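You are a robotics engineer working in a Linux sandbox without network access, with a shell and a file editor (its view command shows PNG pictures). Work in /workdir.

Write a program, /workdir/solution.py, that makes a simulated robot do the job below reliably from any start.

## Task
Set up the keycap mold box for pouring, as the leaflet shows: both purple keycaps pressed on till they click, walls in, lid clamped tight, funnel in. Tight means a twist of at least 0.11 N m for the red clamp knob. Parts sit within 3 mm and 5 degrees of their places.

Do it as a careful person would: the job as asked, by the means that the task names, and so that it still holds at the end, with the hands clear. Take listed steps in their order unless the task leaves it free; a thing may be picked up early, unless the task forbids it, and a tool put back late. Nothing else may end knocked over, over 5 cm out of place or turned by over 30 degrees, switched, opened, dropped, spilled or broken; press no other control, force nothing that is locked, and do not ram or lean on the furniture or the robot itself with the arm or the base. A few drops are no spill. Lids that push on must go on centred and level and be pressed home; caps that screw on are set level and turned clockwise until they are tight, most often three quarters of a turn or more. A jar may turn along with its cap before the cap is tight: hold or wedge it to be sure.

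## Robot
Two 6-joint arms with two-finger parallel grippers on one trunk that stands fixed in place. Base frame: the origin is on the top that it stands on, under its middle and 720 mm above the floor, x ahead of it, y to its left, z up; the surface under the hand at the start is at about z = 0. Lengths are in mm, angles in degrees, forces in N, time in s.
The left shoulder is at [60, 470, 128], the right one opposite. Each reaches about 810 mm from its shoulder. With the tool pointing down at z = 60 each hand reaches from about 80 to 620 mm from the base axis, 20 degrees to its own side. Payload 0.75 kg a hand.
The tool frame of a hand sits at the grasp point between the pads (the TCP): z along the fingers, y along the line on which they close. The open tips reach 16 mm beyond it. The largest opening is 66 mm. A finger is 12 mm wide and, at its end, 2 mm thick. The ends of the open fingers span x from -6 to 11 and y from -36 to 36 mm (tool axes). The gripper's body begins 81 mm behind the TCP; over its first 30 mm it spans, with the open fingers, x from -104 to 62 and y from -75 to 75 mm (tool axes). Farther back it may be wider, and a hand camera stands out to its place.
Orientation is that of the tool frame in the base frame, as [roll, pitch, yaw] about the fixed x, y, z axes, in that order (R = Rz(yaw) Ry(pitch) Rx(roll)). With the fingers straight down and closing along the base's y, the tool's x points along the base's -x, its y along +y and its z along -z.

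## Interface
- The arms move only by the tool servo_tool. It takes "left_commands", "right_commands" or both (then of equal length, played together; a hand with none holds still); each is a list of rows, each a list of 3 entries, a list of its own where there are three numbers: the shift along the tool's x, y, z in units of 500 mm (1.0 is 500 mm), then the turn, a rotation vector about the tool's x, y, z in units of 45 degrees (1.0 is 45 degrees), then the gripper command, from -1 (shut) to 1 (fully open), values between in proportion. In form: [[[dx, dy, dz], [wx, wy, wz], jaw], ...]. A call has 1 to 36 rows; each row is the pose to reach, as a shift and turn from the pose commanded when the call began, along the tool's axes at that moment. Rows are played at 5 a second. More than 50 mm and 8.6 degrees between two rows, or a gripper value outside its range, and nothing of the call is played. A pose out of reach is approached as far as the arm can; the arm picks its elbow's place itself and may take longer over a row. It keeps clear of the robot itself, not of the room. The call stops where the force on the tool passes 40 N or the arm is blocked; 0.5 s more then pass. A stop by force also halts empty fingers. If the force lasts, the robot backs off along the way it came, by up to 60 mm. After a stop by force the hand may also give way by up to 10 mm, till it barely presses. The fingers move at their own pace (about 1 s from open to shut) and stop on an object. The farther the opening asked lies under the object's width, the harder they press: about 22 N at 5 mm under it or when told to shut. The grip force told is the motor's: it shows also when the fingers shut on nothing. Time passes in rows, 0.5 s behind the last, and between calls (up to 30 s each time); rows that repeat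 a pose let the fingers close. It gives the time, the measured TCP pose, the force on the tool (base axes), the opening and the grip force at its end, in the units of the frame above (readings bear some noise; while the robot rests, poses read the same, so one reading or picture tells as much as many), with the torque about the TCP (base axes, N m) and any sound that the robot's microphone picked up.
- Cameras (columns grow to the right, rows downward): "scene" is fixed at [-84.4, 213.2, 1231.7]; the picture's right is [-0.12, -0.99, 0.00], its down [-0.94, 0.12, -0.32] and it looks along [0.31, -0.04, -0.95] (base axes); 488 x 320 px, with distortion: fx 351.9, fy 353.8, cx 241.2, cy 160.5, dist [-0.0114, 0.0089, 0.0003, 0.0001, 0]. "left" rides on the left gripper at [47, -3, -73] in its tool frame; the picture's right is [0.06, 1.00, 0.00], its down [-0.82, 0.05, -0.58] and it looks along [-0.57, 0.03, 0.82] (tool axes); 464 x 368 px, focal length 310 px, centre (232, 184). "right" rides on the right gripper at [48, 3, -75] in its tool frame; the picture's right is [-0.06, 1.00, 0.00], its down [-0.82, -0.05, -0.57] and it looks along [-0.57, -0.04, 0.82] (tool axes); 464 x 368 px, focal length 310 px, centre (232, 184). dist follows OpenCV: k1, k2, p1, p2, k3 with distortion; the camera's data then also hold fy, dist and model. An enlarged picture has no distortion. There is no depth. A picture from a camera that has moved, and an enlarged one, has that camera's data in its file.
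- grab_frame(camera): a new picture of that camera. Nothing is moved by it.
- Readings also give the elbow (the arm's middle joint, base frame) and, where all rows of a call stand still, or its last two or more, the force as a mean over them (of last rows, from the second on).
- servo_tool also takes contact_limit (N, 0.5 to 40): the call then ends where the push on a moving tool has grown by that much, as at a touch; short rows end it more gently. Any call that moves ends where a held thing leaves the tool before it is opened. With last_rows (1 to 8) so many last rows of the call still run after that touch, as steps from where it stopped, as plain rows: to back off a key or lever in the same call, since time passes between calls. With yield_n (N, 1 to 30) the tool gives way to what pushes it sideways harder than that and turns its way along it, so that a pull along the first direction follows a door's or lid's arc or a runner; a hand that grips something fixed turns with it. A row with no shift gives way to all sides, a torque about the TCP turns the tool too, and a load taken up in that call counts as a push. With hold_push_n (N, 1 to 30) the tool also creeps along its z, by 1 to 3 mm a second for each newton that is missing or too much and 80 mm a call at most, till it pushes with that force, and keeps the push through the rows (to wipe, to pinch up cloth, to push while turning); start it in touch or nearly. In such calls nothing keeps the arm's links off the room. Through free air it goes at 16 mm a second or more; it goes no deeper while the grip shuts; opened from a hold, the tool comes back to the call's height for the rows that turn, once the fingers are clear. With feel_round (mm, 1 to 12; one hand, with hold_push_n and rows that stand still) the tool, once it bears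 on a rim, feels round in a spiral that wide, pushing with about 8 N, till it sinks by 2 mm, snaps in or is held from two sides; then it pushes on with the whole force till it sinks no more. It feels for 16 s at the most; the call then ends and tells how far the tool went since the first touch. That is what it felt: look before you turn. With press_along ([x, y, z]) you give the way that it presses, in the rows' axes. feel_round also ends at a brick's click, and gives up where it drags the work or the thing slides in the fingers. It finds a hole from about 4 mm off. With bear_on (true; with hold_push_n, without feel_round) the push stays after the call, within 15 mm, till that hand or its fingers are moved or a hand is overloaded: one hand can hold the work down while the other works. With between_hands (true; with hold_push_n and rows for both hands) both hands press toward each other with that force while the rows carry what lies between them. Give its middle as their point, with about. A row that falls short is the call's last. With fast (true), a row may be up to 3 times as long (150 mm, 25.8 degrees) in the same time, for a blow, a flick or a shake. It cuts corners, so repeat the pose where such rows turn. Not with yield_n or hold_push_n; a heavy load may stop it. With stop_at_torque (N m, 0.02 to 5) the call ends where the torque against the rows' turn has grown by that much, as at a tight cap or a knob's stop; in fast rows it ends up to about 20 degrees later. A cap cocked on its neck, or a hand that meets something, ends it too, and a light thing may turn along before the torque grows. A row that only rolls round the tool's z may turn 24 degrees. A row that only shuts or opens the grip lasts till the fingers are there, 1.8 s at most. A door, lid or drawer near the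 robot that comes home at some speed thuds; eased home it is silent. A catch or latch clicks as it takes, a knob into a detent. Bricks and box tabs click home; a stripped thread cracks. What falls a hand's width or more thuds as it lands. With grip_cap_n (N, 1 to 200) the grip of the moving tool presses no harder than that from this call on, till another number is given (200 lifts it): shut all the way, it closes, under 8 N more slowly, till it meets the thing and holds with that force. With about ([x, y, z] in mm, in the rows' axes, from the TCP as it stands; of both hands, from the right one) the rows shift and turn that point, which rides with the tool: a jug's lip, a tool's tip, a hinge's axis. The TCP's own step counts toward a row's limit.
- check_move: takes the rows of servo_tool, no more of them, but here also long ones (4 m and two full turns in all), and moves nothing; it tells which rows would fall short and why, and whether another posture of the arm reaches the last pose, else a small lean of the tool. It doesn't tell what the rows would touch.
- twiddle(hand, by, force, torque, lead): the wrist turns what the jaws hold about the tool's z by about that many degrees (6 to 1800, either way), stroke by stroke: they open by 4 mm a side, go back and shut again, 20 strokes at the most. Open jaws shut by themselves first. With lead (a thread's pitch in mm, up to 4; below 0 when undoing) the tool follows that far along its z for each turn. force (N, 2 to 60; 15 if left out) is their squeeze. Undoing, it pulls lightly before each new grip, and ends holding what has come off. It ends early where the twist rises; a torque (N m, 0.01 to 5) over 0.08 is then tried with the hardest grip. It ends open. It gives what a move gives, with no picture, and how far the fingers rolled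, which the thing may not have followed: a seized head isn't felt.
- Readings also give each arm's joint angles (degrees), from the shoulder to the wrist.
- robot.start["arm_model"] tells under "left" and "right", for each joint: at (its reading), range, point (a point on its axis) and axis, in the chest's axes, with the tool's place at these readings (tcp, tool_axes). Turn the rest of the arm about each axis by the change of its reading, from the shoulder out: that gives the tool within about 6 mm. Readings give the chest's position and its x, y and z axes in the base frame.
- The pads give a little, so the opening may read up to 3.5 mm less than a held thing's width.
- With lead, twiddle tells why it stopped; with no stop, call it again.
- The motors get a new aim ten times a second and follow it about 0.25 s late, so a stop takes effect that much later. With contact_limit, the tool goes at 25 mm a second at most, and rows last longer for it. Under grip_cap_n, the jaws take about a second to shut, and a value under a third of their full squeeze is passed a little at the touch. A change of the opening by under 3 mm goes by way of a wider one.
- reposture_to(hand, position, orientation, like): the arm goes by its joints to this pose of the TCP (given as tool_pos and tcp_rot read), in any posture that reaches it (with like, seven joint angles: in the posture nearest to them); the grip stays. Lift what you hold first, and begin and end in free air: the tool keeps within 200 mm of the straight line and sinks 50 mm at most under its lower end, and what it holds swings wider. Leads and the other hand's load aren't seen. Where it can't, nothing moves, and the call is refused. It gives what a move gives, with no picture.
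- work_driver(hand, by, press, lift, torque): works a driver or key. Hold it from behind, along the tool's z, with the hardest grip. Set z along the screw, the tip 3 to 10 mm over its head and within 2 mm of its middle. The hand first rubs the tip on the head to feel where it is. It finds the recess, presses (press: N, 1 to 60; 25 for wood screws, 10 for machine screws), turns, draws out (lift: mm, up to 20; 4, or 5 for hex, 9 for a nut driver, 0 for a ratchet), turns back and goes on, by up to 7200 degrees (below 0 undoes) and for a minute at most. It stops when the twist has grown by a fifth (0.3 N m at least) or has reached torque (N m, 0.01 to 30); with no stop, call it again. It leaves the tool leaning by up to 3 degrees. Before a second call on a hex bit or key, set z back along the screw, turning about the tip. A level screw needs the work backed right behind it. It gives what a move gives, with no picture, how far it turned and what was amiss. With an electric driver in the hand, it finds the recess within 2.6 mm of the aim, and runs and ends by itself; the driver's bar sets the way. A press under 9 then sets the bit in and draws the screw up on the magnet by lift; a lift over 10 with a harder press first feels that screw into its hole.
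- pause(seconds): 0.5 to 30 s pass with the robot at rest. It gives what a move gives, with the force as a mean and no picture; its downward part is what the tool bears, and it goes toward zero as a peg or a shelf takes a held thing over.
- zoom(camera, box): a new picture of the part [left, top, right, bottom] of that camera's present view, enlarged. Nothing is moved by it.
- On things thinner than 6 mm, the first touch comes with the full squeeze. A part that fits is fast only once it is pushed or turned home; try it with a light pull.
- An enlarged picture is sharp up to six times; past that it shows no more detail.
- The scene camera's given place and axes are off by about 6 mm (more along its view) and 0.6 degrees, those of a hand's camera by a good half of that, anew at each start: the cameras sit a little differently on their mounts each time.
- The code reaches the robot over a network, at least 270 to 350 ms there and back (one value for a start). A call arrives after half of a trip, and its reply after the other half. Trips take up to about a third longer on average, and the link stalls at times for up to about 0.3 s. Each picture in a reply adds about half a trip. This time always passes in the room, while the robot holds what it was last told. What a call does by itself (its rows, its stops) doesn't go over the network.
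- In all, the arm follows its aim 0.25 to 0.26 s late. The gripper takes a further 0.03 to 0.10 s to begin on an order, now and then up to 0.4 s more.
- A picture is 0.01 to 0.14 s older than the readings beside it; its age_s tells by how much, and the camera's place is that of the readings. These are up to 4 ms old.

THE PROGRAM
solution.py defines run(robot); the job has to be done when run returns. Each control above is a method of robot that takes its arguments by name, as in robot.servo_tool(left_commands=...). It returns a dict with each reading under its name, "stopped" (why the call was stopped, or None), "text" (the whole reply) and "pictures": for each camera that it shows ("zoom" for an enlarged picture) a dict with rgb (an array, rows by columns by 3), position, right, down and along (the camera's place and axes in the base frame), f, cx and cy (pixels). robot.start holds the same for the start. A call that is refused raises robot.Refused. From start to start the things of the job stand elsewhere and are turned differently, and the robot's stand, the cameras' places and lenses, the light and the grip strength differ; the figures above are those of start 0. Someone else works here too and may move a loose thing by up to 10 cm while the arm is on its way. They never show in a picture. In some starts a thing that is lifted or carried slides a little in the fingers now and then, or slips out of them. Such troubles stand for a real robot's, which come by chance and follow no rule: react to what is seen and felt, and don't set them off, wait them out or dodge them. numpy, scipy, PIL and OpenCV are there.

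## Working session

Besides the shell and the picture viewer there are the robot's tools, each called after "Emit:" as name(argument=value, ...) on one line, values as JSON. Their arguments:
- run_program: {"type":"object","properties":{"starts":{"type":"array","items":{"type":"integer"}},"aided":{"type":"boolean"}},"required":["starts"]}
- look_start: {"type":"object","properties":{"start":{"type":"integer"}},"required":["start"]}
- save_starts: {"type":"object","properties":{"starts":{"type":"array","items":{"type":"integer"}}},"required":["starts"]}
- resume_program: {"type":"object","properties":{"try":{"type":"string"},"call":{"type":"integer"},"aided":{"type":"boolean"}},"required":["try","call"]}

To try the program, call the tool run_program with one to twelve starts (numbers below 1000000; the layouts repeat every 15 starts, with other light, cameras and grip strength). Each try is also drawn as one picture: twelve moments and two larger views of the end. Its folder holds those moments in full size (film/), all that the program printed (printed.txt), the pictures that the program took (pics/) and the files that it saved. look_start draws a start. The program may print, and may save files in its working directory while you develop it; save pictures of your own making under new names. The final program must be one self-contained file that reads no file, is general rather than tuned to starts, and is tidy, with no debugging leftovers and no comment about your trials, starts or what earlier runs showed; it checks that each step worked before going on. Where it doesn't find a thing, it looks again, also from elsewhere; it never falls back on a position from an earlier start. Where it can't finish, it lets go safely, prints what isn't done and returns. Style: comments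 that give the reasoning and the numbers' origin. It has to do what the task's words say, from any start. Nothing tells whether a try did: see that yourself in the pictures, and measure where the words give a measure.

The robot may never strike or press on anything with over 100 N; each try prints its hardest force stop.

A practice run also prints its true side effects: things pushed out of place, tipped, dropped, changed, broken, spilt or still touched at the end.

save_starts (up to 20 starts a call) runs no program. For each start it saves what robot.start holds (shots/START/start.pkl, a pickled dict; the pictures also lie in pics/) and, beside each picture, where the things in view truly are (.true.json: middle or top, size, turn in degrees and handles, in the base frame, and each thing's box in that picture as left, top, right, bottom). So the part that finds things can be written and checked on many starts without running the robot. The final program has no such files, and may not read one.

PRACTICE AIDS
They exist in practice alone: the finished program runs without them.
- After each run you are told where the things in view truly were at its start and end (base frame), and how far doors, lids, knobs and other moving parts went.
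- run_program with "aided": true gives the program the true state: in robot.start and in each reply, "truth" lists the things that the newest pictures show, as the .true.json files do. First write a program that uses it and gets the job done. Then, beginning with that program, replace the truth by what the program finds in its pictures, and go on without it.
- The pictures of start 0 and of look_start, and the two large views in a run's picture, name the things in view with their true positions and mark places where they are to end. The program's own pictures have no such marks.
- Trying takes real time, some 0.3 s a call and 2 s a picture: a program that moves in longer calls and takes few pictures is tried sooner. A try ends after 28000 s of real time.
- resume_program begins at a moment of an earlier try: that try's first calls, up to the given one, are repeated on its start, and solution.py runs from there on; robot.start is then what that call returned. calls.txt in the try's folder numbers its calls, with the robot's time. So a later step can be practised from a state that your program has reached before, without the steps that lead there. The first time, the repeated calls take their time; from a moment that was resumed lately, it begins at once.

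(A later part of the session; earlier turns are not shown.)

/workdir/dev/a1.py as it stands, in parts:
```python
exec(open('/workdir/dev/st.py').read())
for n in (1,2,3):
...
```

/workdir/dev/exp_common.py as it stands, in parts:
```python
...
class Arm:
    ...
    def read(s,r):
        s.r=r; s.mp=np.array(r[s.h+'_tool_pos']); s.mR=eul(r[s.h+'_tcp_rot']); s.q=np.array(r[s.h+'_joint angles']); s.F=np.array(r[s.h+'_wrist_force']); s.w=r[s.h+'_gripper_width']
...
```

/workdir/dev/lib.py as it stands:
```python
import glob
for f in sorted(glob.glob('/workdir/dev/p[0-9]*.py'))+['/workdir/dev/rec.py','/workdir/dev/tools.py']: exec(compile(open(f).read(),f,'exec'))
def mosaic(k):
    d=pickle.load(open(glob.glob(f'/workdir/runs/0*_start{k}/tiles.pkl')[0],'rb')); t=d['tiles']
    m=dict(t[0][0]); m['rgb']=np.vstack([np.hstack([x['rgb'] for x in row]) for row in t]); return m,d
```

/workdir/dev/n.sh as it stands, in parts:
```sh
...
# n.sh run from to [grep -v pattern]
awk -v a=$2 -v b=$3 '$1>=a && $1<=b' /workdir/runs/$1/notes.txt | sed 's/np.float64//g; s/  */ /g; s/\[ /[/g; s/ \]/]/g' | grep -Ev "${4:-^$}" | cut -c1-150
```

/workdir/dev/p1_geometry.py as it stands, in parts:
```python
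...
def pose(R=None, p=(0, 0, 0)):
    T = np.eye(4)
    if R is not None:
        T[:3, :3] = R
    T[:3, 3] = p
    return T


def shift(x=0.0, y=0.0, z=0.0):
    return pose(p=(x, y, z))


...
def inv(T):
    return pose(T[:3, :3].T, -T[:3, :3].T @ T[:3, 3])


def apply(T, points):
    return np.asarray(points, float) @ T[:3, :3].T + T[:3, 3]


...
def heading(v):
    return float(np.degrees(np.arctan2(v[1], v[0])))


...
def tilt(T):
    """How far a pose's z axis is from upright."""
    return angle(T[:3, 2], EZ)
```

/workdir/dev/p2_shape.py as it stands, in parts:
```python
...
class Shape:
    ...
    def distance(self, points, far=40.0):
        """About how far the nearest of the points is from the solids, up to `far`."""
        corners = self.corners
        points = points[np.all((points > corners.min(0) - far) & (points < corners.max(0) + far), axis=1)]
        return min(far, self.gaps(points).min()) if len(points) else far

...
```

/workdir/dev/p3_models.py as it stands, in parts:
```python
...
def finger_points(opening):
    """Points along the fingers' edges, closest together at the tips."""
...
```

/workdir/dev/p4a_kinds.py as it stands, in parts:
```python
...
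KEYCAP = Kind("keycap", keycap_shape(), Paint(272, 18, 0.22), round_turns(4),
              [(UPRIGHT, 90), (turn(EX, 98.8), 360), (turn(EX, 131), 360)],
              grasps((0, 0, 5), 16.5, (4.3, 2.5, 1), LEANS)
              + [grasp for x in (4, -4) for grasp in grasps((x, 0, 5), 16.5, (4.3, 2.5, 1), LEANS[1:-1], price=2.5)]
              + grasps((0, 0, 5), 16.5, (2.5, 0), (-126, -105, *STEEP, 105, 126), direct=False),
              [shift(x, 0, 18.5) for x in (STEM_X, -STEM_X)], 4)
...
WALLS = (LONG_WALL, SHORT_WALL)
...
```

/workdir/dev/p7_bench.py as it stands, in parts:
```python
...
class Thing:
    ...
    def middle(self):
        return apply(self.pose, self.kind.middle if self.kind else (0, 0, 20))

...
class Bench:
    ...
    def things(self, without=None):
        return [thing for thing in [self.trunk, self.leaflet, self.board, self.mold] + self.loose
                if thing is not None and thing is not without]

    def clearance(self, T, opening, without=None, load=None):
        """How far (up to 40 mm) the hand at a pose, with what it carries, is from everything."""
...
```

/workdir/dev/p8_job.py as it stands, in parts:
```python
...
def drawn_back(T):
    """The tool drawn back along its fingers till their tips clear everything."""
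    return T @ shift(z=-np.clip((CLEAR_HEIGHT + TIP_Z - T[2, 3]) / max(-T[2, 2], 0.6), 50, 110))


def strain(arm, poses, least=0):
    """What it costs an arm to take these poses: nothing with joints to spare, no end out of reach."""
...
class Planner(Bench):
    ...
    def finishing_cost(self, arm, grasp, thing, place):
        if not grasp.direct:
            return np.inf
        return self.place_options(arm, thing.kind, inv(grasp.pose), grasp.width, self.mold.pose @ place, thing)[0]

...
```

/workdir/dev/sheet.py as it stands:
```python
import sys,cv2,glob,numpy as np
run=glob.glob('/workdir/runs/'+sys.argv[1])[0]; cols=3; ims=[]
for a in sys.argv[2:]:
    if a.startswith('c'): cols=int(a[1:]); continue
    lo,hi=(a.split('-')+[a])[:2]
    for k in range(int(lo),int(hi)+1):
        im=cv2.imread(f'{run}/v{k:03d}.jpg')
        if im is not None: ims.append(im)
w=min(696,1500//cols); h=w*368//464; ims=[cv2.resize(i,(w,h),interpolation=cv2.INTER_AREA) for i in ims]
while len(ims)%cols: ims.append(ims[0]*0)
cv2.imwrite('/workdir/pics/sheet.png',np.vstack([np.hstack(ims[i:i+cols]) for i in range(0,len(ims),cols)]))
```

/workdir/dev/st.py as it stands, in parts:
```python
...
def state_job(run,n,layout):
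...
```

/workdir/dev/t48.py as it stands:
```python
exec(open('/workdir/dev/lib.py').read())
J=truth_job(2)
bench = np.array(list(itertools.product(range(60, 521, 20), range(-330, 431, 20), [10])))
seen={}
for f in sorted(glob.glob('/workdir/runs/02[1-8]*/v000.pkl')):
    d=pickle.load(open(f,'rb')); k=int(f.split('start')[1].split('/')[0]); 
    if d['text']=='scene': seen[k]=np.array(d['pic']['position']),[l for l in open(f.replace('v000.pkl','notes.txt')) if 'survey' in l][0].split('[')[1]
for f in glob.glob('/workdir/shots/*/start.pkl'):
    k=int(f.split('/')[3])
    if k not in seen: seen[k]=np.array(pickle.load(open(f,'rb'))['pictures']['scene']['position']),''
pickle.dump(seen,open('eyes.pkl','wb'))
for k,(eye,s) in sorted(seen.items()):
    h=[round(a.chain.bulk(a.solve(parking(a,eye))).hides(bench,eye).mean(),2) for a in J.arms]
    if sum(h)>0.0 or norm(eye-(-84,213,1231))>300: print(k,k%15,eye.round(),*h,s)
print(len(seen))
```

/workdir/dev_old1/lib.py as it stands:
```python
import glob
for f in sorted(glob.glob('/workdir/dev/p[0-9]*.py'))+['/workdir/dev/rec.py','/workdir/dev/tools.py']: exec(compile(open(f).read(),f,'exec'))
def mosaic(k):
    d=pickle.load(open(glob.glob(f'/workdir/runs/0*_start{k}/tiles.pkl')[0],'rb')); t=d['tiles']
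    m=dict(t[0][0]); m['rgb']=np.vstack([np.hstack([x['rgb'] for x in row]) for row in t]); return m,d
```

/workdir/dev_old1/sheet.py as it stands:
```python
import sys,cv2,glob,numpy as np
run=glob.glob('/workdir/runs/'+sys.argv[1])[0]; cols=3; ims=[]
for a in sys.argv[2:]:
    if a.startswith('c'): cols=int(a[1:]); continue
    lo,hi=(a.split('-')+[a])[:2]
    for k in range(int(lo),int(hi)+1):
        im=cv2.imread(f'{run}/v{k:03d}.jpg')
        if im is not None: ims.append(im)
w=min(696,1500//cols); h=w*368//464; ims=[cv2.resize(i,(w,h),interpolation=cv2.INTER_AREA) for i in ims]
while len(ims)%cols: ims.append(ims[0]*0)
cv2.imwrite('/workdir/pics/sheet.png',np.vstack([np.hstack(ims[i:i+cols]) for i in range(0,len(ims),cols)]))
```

Emit:
save_starts(starts=[3020,3021,3022,3023,3024,3025,3026,3027,3028,3029,3030,3031,3032,3033,3034,3035,3036,3037,3038,3039])

```text
shots/3020: start.pkl, pics/000_scene.true.json, pics/000_right.true.json, pics/000_left.true.json
shots/3021: start.pkl, pics/000_scene.true.json, pics/000_right.true.json, pics/000_left.true.json
shots/3022: start.pkl, pics/000_scene.true.json, pics/000_right.true.json, pics/000_left.true.json
shots/3023: start.pkl, pics/000_scene.true.json, pics/000_right.true.json, pics/000_left.true.json
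shots/3024: start.pkl, pics/000_scene.true.json, pics/000_right.true.json, pics/000_left.true.json
shots/3025: start.pkl, pics/000_scene.true.json, pics/000_right.true.json, pics/000_left.true.json
shots/3026: start.pkl, pics/000_scene.true.json, pics/000_right.true.json, pics/000_left.true.json
shots/3027: start.pkl, pics/000_scene.true.json, pics/000_right.true.json, pics/000_left.true.json
shots/3028: start.pkl, pics/000_scene.true.json, pics/000_right.true.json, pics/000_left.true.json
shots/3029: start.pkl, pics/000_scene.true.json, pics/000_right.true.json, pics/000_left.true.json
shots/3030: start.pkl, pics/000_scene.true.json, pics/000_right.true.json, pics/000_left.true.json
shots/3031: start.pkl, pics/000_scene.true.json, pics/000_right.true.json, pics/000_left.true.json
shots/3032: start.pkl, pics/000_scene.true.json, pics/000_right.true.json, pics/000_left.true.json
shots/3033: start.pkl, pics/000_scene.true.json, pics/000_right.true.json, pics/000_left.true.json
shots/3034: start.pkl, pics/000_scene.true.json, pics/000_right.true.json, pics/000_left.true.json
shots/3035: start.pkl, pics/000_scene.true.json, pics/000_right.true.json, pics/000_left.true.json
shots/3036: start.pkl, pics/000_scene.true.json, pics/000_right.true.json, pics/000_left.true.json
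shots/3037: start.pkl, pics/000_scene.true.json, pics/000_right.true.json, pics/000_left.true.json
shots/3038: start.pkl, pics/000_scene.true.json, pics/000_right.true.json, pics/000_left.true.json
shots/3039: start.pkl, pics/000_scene.true.json, pics/000_right.true.json, pics/000_left.true.json
```

Emit:
save_starts(starts=[3040,3041,3042,3043,3044,3045,3046,3047,3048,3049,3050,3051,3052,3053,3054,3055,3056,3057,3058,3059])

```text
shots/3040: start.pkl, pics/000_scene.true.json, pics/000_right.true.json, pics/000_left.true.json
shots/3041: start.pkl, pics/000_scene.true.json, pics/000_right.true.json, pics/000_left.true.json
shots/3042: start.pkl, pics/000_scene.true.json, pics/000_right.true.json, pics/000_left.true.json
shots/3043: start.pkl, pics/000_scene.true.json, pics/000_right.true.json, pics/000_left.true.json
shots/3044: start.pkl, pics/000_scene.true.json, pics/000_right.true.json, pics/000_left.true.json
shots/3045: start.pkl, pics/000_scene.true.json, pics/000_right.true.json, pics/000_left.true.json
shots/3046: start.pkl, pics/000_scene.true.json, pics/000_right.true.json, pics/000_left.true.json
shots/3047: start.pkl, pics/000_scene.true.json, pics/000_right.true.json, pics/000_left.true.json
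shots/3048: start.pkl, pics/000_scene.true.json, pics/000_right.true.json, pics/000_left.true.json
shots/3049: start.pkl, pics/000_scene.true.json, pics/000_right.true.json, pics/000_left.true.json
shots/3050: start.pkl, pics/000_scene.true.json, pics/000_right.true.json, pics/000_left.true.json
shots/3051: start.pkl, pics/000_scene.true.json, pics/000_right.true.json, pics/000_left.true.json
shots/3052: start.pkl, pics/000_scene.true.json, pics/000_right.true.json, pics/000_left.true.json
shots/3053: start.pkl, pics/000_scene.true.json, pics/000_right.true.json, pics/000_left.true.json
shots/3054: start.pkl, pics/000_scene.true.json, pics/000_right.true.json, pics/000_left.true.json
shots/3055: start.pkl, pics/000_scene.true.json, pics/000_right.true.json, pics/000_left.true.json
shots/3056: start.pkl, pics/000_scene.true.json, pics/000_right.true.json, pics/000_left.true.json
shots/3057: start.pkl, pics/000_scene.true.json, pics/000_right.true.json, pics/000_left.true.json
shots/3058: start.pkl, pics/000_scene.true.json, pics/000_right.true.json, pics/000_left.true.json
shots/3059: start.pkl, pics/000_scene.true.json, pics/000_right.true.json, pics/000_left.true.json
```

Emit:
save_starts(starts=[3060,3061,3062,3063,3064,3065,3066,3067,3068,3069,3070,3071,3072,3073,3074,3075,3076,3077,3078,3079])

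```text
shots/3060: start.pkl, pics/000_scene.true.json, pics/000_right.true.json, pics/000_left.true.json
shots/3061: start.pkl, pics/000_scene.true.json, pics/000_right.true.json, pics/000_left.true.json
shots/3062: start.pkl, pics/000_scene.true.json, pics/000_right.true.json, pics/000_left.true.json
shots/3063: start.pkl, pics/000_scene.true.json, pics/000_right.true.json, pics/000_left.true.json
shots/3064: start.pkl, pics/000_scene.true.json, pics/000_right.true.json, pics/000_left.true.json
shots/3065: start.pkl, pics/000_scene.true.json, pics/000_right.true.json, pics/000_left.true.json
shots/3066: start.pkl, pics/000_scene.true.json, pics/000_right.true.json, pics/000_left.true.json
shots/3067: start.pkl, pics/000_scene.true.json, pics/000_right.true.json, pics/000_left.true.json
shots/3068: start.pkl, pics/000_scene.true.json, pics/000_right.true.json, pics/000_left.true.json
shots/3069: start.pkl, pics/000_scene.true.json, pics/000_right.true.json, pics/000_left.true.json
shots/3070: start.pkl, pics/000_scene.true.json, pics/000_right.true.json, pics/000_left.true.json
shots/3071: start.pkl, pics/000_scene.true.json, pics/000_right.true.json, pics/000_left.true.json
shots/3072: start.pkl, pics/000_scene.true.json, pics/000_right.true.json, pics/000_left.true.json
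shots/3073: start.pkl, pics/000_scene.true.json, pics/000_right.true.json, pics/000_left.true.json
shots/3074: start.pkl, pics/000_scene.true.json, pics/000_right.true.json, pics/000_left.true.json
shots/3075: start.pkl, pics/000_scene.true.json, pics/000_right.true.json, pics/000_left.true.json
shots/3076: start.pkl, pics/000_scene.true.json, pics/000_right.true.json, pics/000_left.true.json
shots/3077: start.pkl, pics/000_scene.true.json, pics/000_right.true.json, pics/000_left.true.json
shots/3078: start.pkl, pics/000_scene.true.json, pics/000_right.true.json, pics/000_left.true.json
shots/3079: start.pkl, pics/000_scene.true.json, pics/000_right.true.json, pics/000_left.true.json
```

Emit:
save_starts(starts=[3080,3081,3082,3083,3084,3085,3086,3087,3088,3089,3090,3091,3092,3093,3094,3095,3096,3097,3098,3099])

```text
shots/3080: start.pkl, pics/000_scene.true.json, pics/000_right.true.json, pics/000_left.true.json
shots/3081: start.pkl, pics/000_scene.true.json, pics/000_right.true.json, pics/000_left.true.json
shots/3082: start.pkl, pics/000_scene.true.json, pics/000_right.true.json, pics/000_left.true.json
shots/3083: start.pkl, pics/000_scene.true.json, pics/000_right.true.json, pics/000_left.true.json
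shots/3084: start.pkl, pics/000_scene.true.json, pics/000_right.true.json, pics/000_left.true.json
shots/3085: start.pkl, pics/000_scene.true.json, pics/000_right.true.json, pics/000_left.true.json
shots/3086: start.pkl, pics/000_scene.true.json, pics/000_right.true.json, pics/000_left.true.json
shots/3087: start.pkl, pics/000_scene.true.json, pics/000_right.true.json, pics/000_left.true.json
shots/3088: start.pkl, pics/000_scene.true.json, pics/000_right.true.json, pics/000_left.true.json
shots/3089: start.pkl, pics/000_scene.true.json, pics/000_right.true.json, pics/000_left.true.json
shots/3090: start.pkl, pics/000_scene.true.json, pics/000_right.true.json, pics/000_left.true.json
shots/3091: start.pkl, pics/000_scene.true.json, pics/000_right.true.json, pics/000_left.true.json
shots/3092: start.pkl, pics/000_scene.true.json, pics/000_right.true.json, pics/000_left.true.json
shots/3093: start.pkl, pics/000_scene.true.json, pics/000_right.true.json, pics/000_left.true.json
shots/3094: start.pkl, pics/000_scene.true.json, pics/000_right.true.json, pics/000_left.true.json
shots/3095: start.pkl, pics/000_scene.true.json, pics/000_right.true.json, pics/000_left.true.json
shots/3096: start.pkl, pics/000_scene.true.json, pics/000_right.true.json, pics/000_left.true.json
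shots/3097: start.pkl, pics/000_scene.true.json, pics/000_right.true.json, pics/000_left.true.json
shots/3098: start.pkl, pics/000_scene.true.json, pics/000_right.true.json, pics/000_left.true.json
shots/3099: start.pkl, pics/000_scene.true.json, pics/000_right.true.json, pics/000_left.true.json
```

```bash
cd /workdir/dev; python3 t48.py | grep -E "^3[0-9]{3}|^[0-9]+$"
```

```text
3000 0 [ -70. -207. 1192.] 0.0 0.0 
3001 1 [-308. -265.  766.] 0.0 0.0 
3004 4 [-184.  -62. 1165.] 0.0 0.0 
3005 5 [-109. -674.  897.] 0.0 0.05 
3008 8 [-295. -431. 1017.] 0.0 0.0 
3011 11 [-214. -115. 1161.] 0.0 0.0 
3014 14 [-306. -425. 1051.] 0.0 0.0 
3018 3 [-330. -442.  742.] 0.0 0.0 
3020 5 [-357. -670.  743.] 0.0 0.05 
3023 8 [-230. -414.  792.] 0.0 0.0 
3032 2 [  15. 1027.  721.] 0.64 0.0 
3033 3 [-317.  750.  724.] 0.21 0.0 
3037 7 [-291. -633.  767.] 0.0 0.05 
3043 13 [-202.  -88. 1215.] 0.0 0.0 
3049 4 [-100. -635.  924.] 0.0 0.02 
3050 5 [-153. -152. 1186.] 0.0 0.0 
3059 14 [-225. -711.  825.] 0.0 0.14 
3062 2 [-466. -553.  733.] 0.0 0.0 
3066 6 [-140.  472. 1209.] 0.01 0.0 
3077 2 [-288. 1492. 1291.] 0.42 0.0 
3081 6 [-182. 1000. 1320.] 0.15 0.0 
3085 10 [-250.  858.  682.] 0.3 0.0 
3087 12 [-294. -504.  674.] 0.0 0.0 
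3088 13 [-291. -612.  891.] 0.0 0.02 
3091 1 [   3.  489. 1044.] 0.01 0.0 
3094 4 [-148. -657.  881.] 0.0 0.05 
3095 5 [-159. -196. 1172.] 0.0 0.0 
3099 9 [-150.  490. 1068.] 0.01 0.0 
156
```

```bash
cd /workdir; python3 - <<'E'
import cv2,numpy as np,pickle
ims=[]
for k in (3032,3033,3077,3081,3085,3059):
    d=pickle.load(open(f'shots/{k}/start.pkl','rb'))['pictures']['scene']; print(k,d['rgb'].shape,d['f'],np.round(d['along'],2))
    ims.append(cv2.resize(d['rgb'][:,:,2::-1],(488,340)))
cv2.imwrite('pics/sheet.png',np.vstack([np.hstack(ims[i:i+3]) for i in (0,3)]))
E
```

```text
3032 (320, 488, 3) 419.0 [ 0.25 -0.73 -0.64]
3033 (320, 488, 3) 390.7 [ 0.58 -0.59 -0.55]
3077 (320, 488, 3) 425.1 [ 0.3  -0.69 -0.66]
3081 (320, 488, 3) 425.1 [ 0.26 -0.51 -0.82]
3085 (320, 488, 3) 377.8 [ 0.5  -0.68 -0.53]
3059 (320, 488, 3) 404.9 [ 0.46  0.68 -0.57]
```

View /workdir/pics/sheet.png

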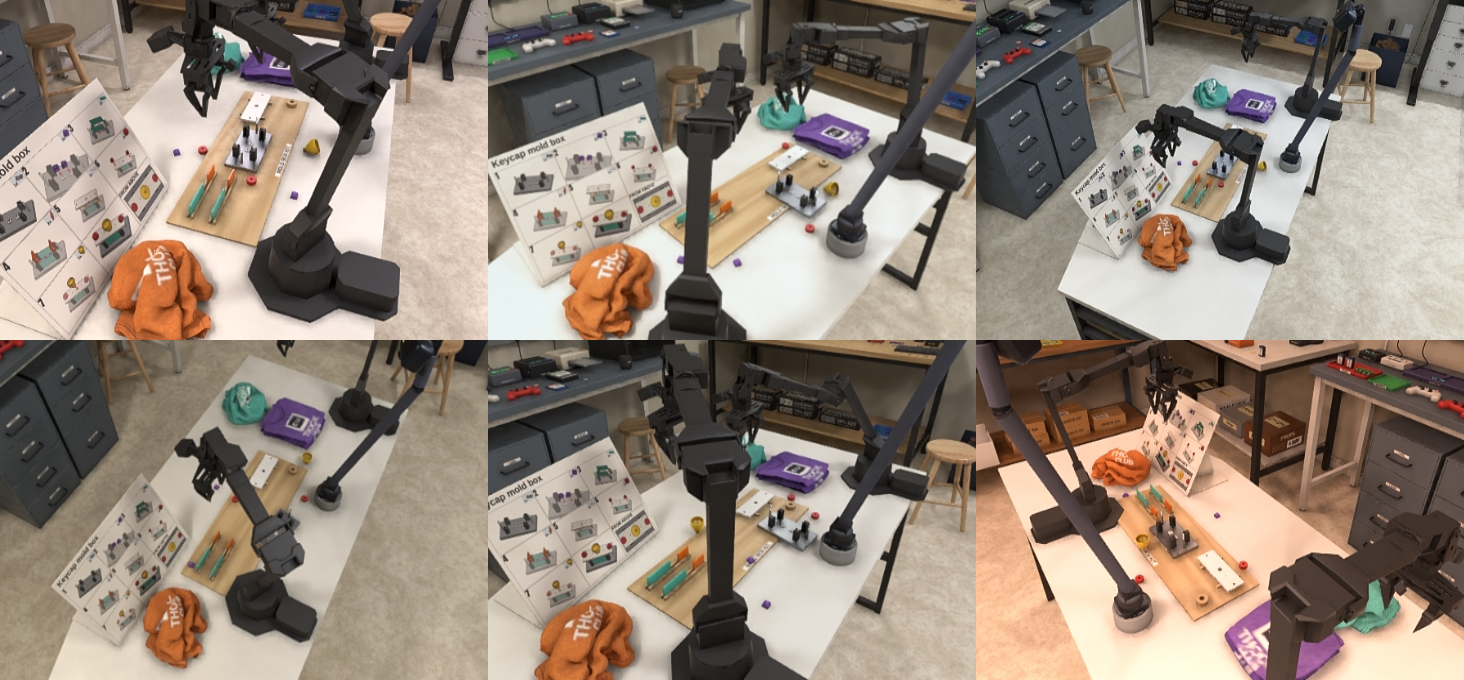

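```bash
cd /workdir/dev; cat st.py; python3 sheet.py 028_start2011 28 29 31 32 c4; grep -h "pick keycap" ../runs/02[1-6]_start{1,106,121,1006}/notes.txt | sed 's/  */ /g' | cut -c1-100; grep -n "def board_shape" -A22 p3_models.py; sed -n 136,142p p3_models.py; grep calibrated ../runs/028_start2011/notes.txt
```

```text
exec(open('/workdir/dev/lib.py').read())
def state_job(run,n,layout):
    S=pickle.load(open(f'/workdir/shots/{layout}/start.pkl','rb'))
    class R: start=S
    J=Job(R); d=pickle.load(open(glob.glob(f'/workdir/runs/{run}/state{n}.pkl')[0],'rb'))
    K={k.name:k for k in KINDS}
    for a,s in zip(J.arms,d['arms']): a.offsets,a.mount,a.joints=s['offsets'],s['mount'],s['joints']
    J.leaflet=Thing(leaflet_shape(),d['leaflet']); J.board=Thing(board_shape(),d['board']); J.mold=Thing(base_shape(),d['mold'])
    J.loose=[Thing(K[n].shape,T,K[n],s) for n,T,s in d['loose']]
    for n,p in d['fitted']: J.mold.shape.add(K[n].shape,p); J.fitted.append((K[n],p))
    return J
52 pick keycap left 2.4 score 0.86 lean 11.9 tilt 0.1 height -1.0 [ 0.03 -0.31 -0.61 -0.05 0.04 0.09
96 pick keycap left 10.6 score 0.81 lean 0.08 tilt 0.08 height -1.45 [-0.48 0.12 -1.19 0.05 0.1 -1.4
140 pick keycap left 1.8 score 0.92 lean 13.65 tilt 13.65 height 12.73 [ 0.12 -0.56 -0.37 0.95 0.18 
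54 pick keycap left 2.4 score 0.93 lean 11.95 tilt 0.07 height -0.75 [-0.09 0.01 -0.76 0.03 0.08 -0.
97 pick keycap left 9.7 score 0.81 lean 0.11 tilt 0.11 height -1.1 [-0.57 -0.56 -1. 0.08 0.07 -1.04]
54 pick keycap left 2.4 score 0.91 lean 11.94 tilt 0.08 height -0.77 [ 0.11 0.01 -0.76 0.02 0.08 -0.
91 pick keycap left 9.6 score 0.9 lean 0.06 tilt 0.06 height -1.12 [-0.56 -0.28 -1.04 0.06 0.01 -0.2
54 pick keycap left 2.8 score 0.95 lean 11.9 tilt 0.1 height -0.95 [-0.23 0.43 -0.9 -0.02 0.1 -0.13]
85 pick keycap left 15.3 score 0.79 lean 0.04 tilt 0.04 height -1.3 [-0.39 0.15 -1.14 0.03 0.04 -0.9
54 pick keycap left 2.4 score 0.92 lean 11.94 tilt 0.06 height -0.81 [-0.19 0.37 -0.76 -0. 0.09 0.07
99 pick keycap left 15.2 score 0.86 lean 0.06 tilt 0.06 height -0.85 [-0.72 -0.01 -0.8 0.04 0.04 -0.
140 pick keycap left 7.2 score 0.85 lean 0.06 tilt 0.06 height -0.95 [-1.14 0.35 -0.84 -0.04 0.05 -0
175 pick keycap left 36.6 score 0.84 lean 6.14 tilt 98.86 height -0.36 [-0.09 0.19 -0.51 -0.04 0.1 -
213 pick keycap right 17.9 score 0.68 lean 32.75 tilt 98.75 height 0.48 [ 0.17 0.35 0.41 -0.03 0.08 
250 pick keycap left 0.4 score 0.9 lean 0.08 tilt 0.08 height 0.0 [-0.24 -0.08 -0.24 0.03 0.08 -0.06
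96:def board_shape():
97-    """The kit's board, with the walls' two racks, the lid's two rails and the funnel's ring."""
98-    s = Shape(3.0)
99-    s.box(*BOARD_HALF, 0, BOARD_TOP)
100-    for y in (5, 60):
101-        for side in (1, -1):
102-            s.box(81, 3.5, BOARD_TOP, 17, at=(-197, y + 6.5 * side))
103-    for x in (-42, 42):
104-        s.box(4, 40, BOARD_TOP, RAIL_TOP, at=RAILS + (x, 0))
105-    s.lathe([(17, BOARD_TOP), (17, 21)], at=(263, -60))
106-    s.ring(17, 21, (1, 0), (0, 1), at=(263, -60))
107-    return s
108-
109-
110-def leaflet_shape():
111-    """A sheet that leans back on its stand, facing -y: its outline, its grid and its dark last panel."""
112-    s = Shape(4.0)
113-    face = shift(y=-96) @ turn(EX, 62)
114-    strokes = [((x, 0), (x, 302)) for x in (-210, 210)] + [((-210, y), (210, y)) for y in (0, 302)]
115-    strokes += [((x, 9), (x, 275)) for x in (-201, -67, 67, 201)] + [((-201, y), (201, y)) for y in (9, 98, 186, 275)]
116-    strokes += [((x, 12), (x, 82)) for x in (73, 196)] + [((73, y), (196, y)) for y in (12, 82)]
117-    for a, b in strokes:
118-        s.edge(apply(face, (*a, 0)), apply(face, (*b, 0)), face[:3, 2], face[:3, 2])
OPEN = 66.0
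# A finger from its tip back: z, least and most x, and its inner and outer face beyond the jaws' gap.
FINGER = [(16, -1.8, 8.0, 0.0, 1.8), (-40, -22.4, 19.6, 5.7, 26.4), (-48, -26, 28.5, 5.4, 42), (-81, -32, 28.5, 5.4, 42)]
TIP_X, TIP_Z = 3.1, 16.0


@functools.lru_cache(maxsize=None)
30 calibrated right [1.32 1.17 0.72 0.57 0.65 1.59 0.57 0.51] [array([0., 0., 0., 0., 0., 0.]), array([-0.06,  0.05,  0.08,  0.17, -0.97,  3.38])] [(array([245.28, 151.5 ,   7.56]), 0.3), (array([313.86, -57.95,  14.97]), 0.1)] [array([  6.97, -11.02]), array([  7.78, -13.47])]
48 calibrated left [1.29 1.35 0.7  0.67 0.59 1.71 0.84 0.74 0.79 0.72 1.08 0.5  1.28 0.94 0.91 0.75] [array([-0.05,  0.1 ,  0.52, -0.79,  0.12,  2.35]), array([-0.39,  0.26, -0.03,  0.19, -0.89,  3.09])] [(array([241.54, 152.07,   5.9 ]), 0.3), (array([311.48, -56.64,  13.97]), 0.2)] [array([  3.24, -10.46]), array([  5.4 , -12.15])]
```

View /workdir/pics/sheet.png

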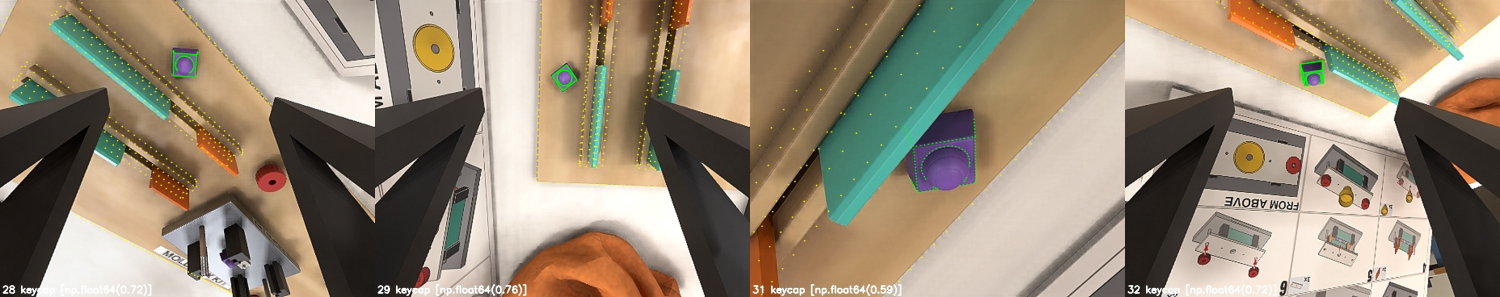

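```bash
cd /workdir/dev; cat > t49.py <<'E'
exec(open('/workdir/dev/st.py').read())
for n in (1,2):
    J=state_job('028_start2011',n,1)
    print('board',J.board.pose[:3,3].round(1),heading(J.board.pose[:3,0]))
    for t in J.loose:
        if t.kind in WALLS+(KEYCAP,): print(t.kind.name,t.middle.round(1),round(tilt(t.pose),1),round(heading(t.pose[:3,0]),1),apply(inv(J.board.pose),t.middle).round(1))
    k=[t for t in J.loose if t.kind is KEYCAP][0]; a=J.arms[0]
    rows=[]
    for g in KEYCAP.grasps:
        if not g.direct: continue
        for tw in KEYCAP.twins:
            T=k.pose@tw@g.pose
            if strain(a,[T,drawn_back(T)])<np.inf:
                F=apply(T,finger_points(22)); rows.append((round(min(J.clearance(T@shift(z=-b),22,k) for b in (0,8,30,80)),1),round(180-tilt(T)),round(g.cost,1),round(heading(T[:3,0])),[(o.kind.name[0] if o.kind else 'b',round(o.shape.distance(apply(inv(o.pose),F)),1)) for o in J.things(k) if o.shape.distance(apply(inv(o.pose),F))<6],round(J.finishing_cost(a,g,k,KEYCAP.places[1]),1)))
    for r in sorted(rows,key=lambda r:-r[0])[:8]: print(str(r).replace('np.float64',''))
E
python3 t49.py
```

```text
board [269.2 145.8   0. ] -90.059295874063
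long wall [330.7 374.3  29.3] 4.6 90.2 [-228.6   61.2   29.3]
long wall [279.  374.3  20.6] 3.4 89.5 [-228.5    9.5   20.6]
short wall [333.4 282.3  20.9] 3.9 89.8 [-136.6   64.    20.9]
short wall [278.4 282.5  20.7] 3.4 89.1 [-136.7    9.    20.7]
keycap [357.5 346.7  14.3] 0.0 40.2 [-200.9   88.    14.3]
((-1.8), 0, 4.5, 40, [('b', (3.9)), ('l', (-1.8))], (0.2))
((-2.0), 0, 1.1, 40, [('b', (1.5)), ('l', (-2.0))], (0.2))
((-2.0), 24, 6.5, 130, [('b', (1.0)), ('l', (-2.0))], (0.3))
((-2.0), 0, 2.5, 40, [('b', (0.6)), ('l', (-2.0))], (0.2))
((-2.1), 0, 2.0, -50, [('b', (1.6)), ('l', (-2.1))], (0.2))
((-2.1), 0, 2.0, 40, [('b', (1.9)), ('l', (-2.1))], (0.2))
((-2.1), 24, 6.5, 130, [('b', (-1.3)), ('l', (-2.1))], (0.3))
((-2.2), 0, 1.1, -50, [('b', (0.5)), ('l', (-2.2))], (0.2))
board [268.5 144.    0. ] -89.73808137603575
long wall [330.7 374.3  29.3] 4.6 90.2 [-230.1   63.3   29.3]
long wall [279.  374.3  20.6] 3.4 89.5 [-230.3   11.6   20.6]
short wall [333.4 282.3  20.9] 3.9 89.8 [-138.    65.6   20.9]
short wall [278.4 282.5  20.7] 3.4 89.1 [-138.5   10.6   20.7]
keycap [356.4 345.8  14.4] 0.0 40.4 [-201.4   88.8   14.4]
((-2.0), 0, 2.0, 40, [('b', (2.3)), ('l', (-2.0))], (0.2))
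((-2.0), 0, 3.6, 40, [('b', (2.5)), ('l', (-2.0))], (0.2))
((-2.1), 12, 5.2, -140, [('b', (3.0)), ('l', (-2.1))], (0.2))
((-2.1), 0, 4.5, 40, [('b', (4.0)), ('l', (-2.1))], (0.2))
((-2.2), 24, 3.1, -140, [('b', (0.5)), ('l', (-2.1))], (0.3))
((-2.2), 12, 2.7, 130, [('b', (1.3)), ('l', (-2.2))], (0.2))
((-2.2), 24, 6.5, -140, [('b', (2.0)), ('l', (-2.1))], (0.3))
((-2.2), 0, 4.5, -50, [('b', (-0.0)), ('l', (-2.2))], (0.4))
```

```bash
cd /workdir/dev; grep -n "RAILS\b\|BOARD_HALF" p3_models.py | head; grep -n "def keycap_shape" -A14 p3_models.py; grep -n "parkings" p*.py mock.py tools.py; grep -n "def hides" -A22 p2_shape.py
```

```text
10:BOARD_TOP, RAIL_TOP, BOARD_HALF = 7.0, 15.0, np.array([300.0, 110.0])
11:RAILS = np.array([203.0, 40.0])     # the middle between the lid's two rails, on the board
99:    s.box(*BOARD_HALF, 0, BOARD_TOP)
104:        s.box(4, 40, BOARD_TOP, RAIL_TOP, at=RAILS + (x, 0))
37:def keycap_shape():
38-    s = Shape(0.5)
39-    s.prism(rectangle(8.95, 8.95, 0), rectangle(7.65, 7.65, 8.4))
40-    s.ring(6.15, 8.4, (1, 0.3), (0, -1))
41-    slopes = np.radians([0, 22.5, 45, 67.5, 89])
42-    s.lathe(np.c_[6.15 * np.cos(slopes), 8.4 + 6.35 * np.sin(slopes)])
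43-    return s
44-
45-
46-def wall_shape(length):
47-    """A wall is chamfered alike at its top and its foot, so it has no right way up."""
48-    s = Shape(2.0, least=20)
49-    s.prism(*(rectangle(length / 2 - inset, 2.5 - inset, z)
50-              for inset, z in ((1.2, 0), (0, 1.5), (0, WALL_HEIGHT - 1.5), (1.2, WALL_HEIGHT))))
51-    return s
p7_bench.py:81:        self.parkings = {arm: parking(arm, np.array(robot.start["pictures"]["scene"]["position"])) for arm in self.arms}
p7_bench.py:154:        if apart(arm.pose, self.parkings[arm])[0] > 30:
p7_bench.py:155:            self.travel(arm, self.parkings[arm])
138:    def hides(self, points, eye, margin=-0.1):
139-        """Which points lie behind or inside a solid (grown by margin), seen from eye."""
140-        hidden = np.zeros(len(points), bool)
141-        rays = eye - points
142-        for planes in self.solids:
143-            room = planes[:, 3] + margin - points @ planes[:, :3].T
144-            rate = rays @ planes[:, :3].T
145-            cut = room / np.where(np.abs(rate) < 1e-9, 1e-9, rate)
146-            enter = np.where(rate < -1e-9, cut, 0).max(1)
147-            leave = np.where(rate >= -1e-9, cut, 1).min(1)
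148-            hidden |= np.maximum(enter, 0) < np.minimum(leave, 1)
149-        return hidden
```

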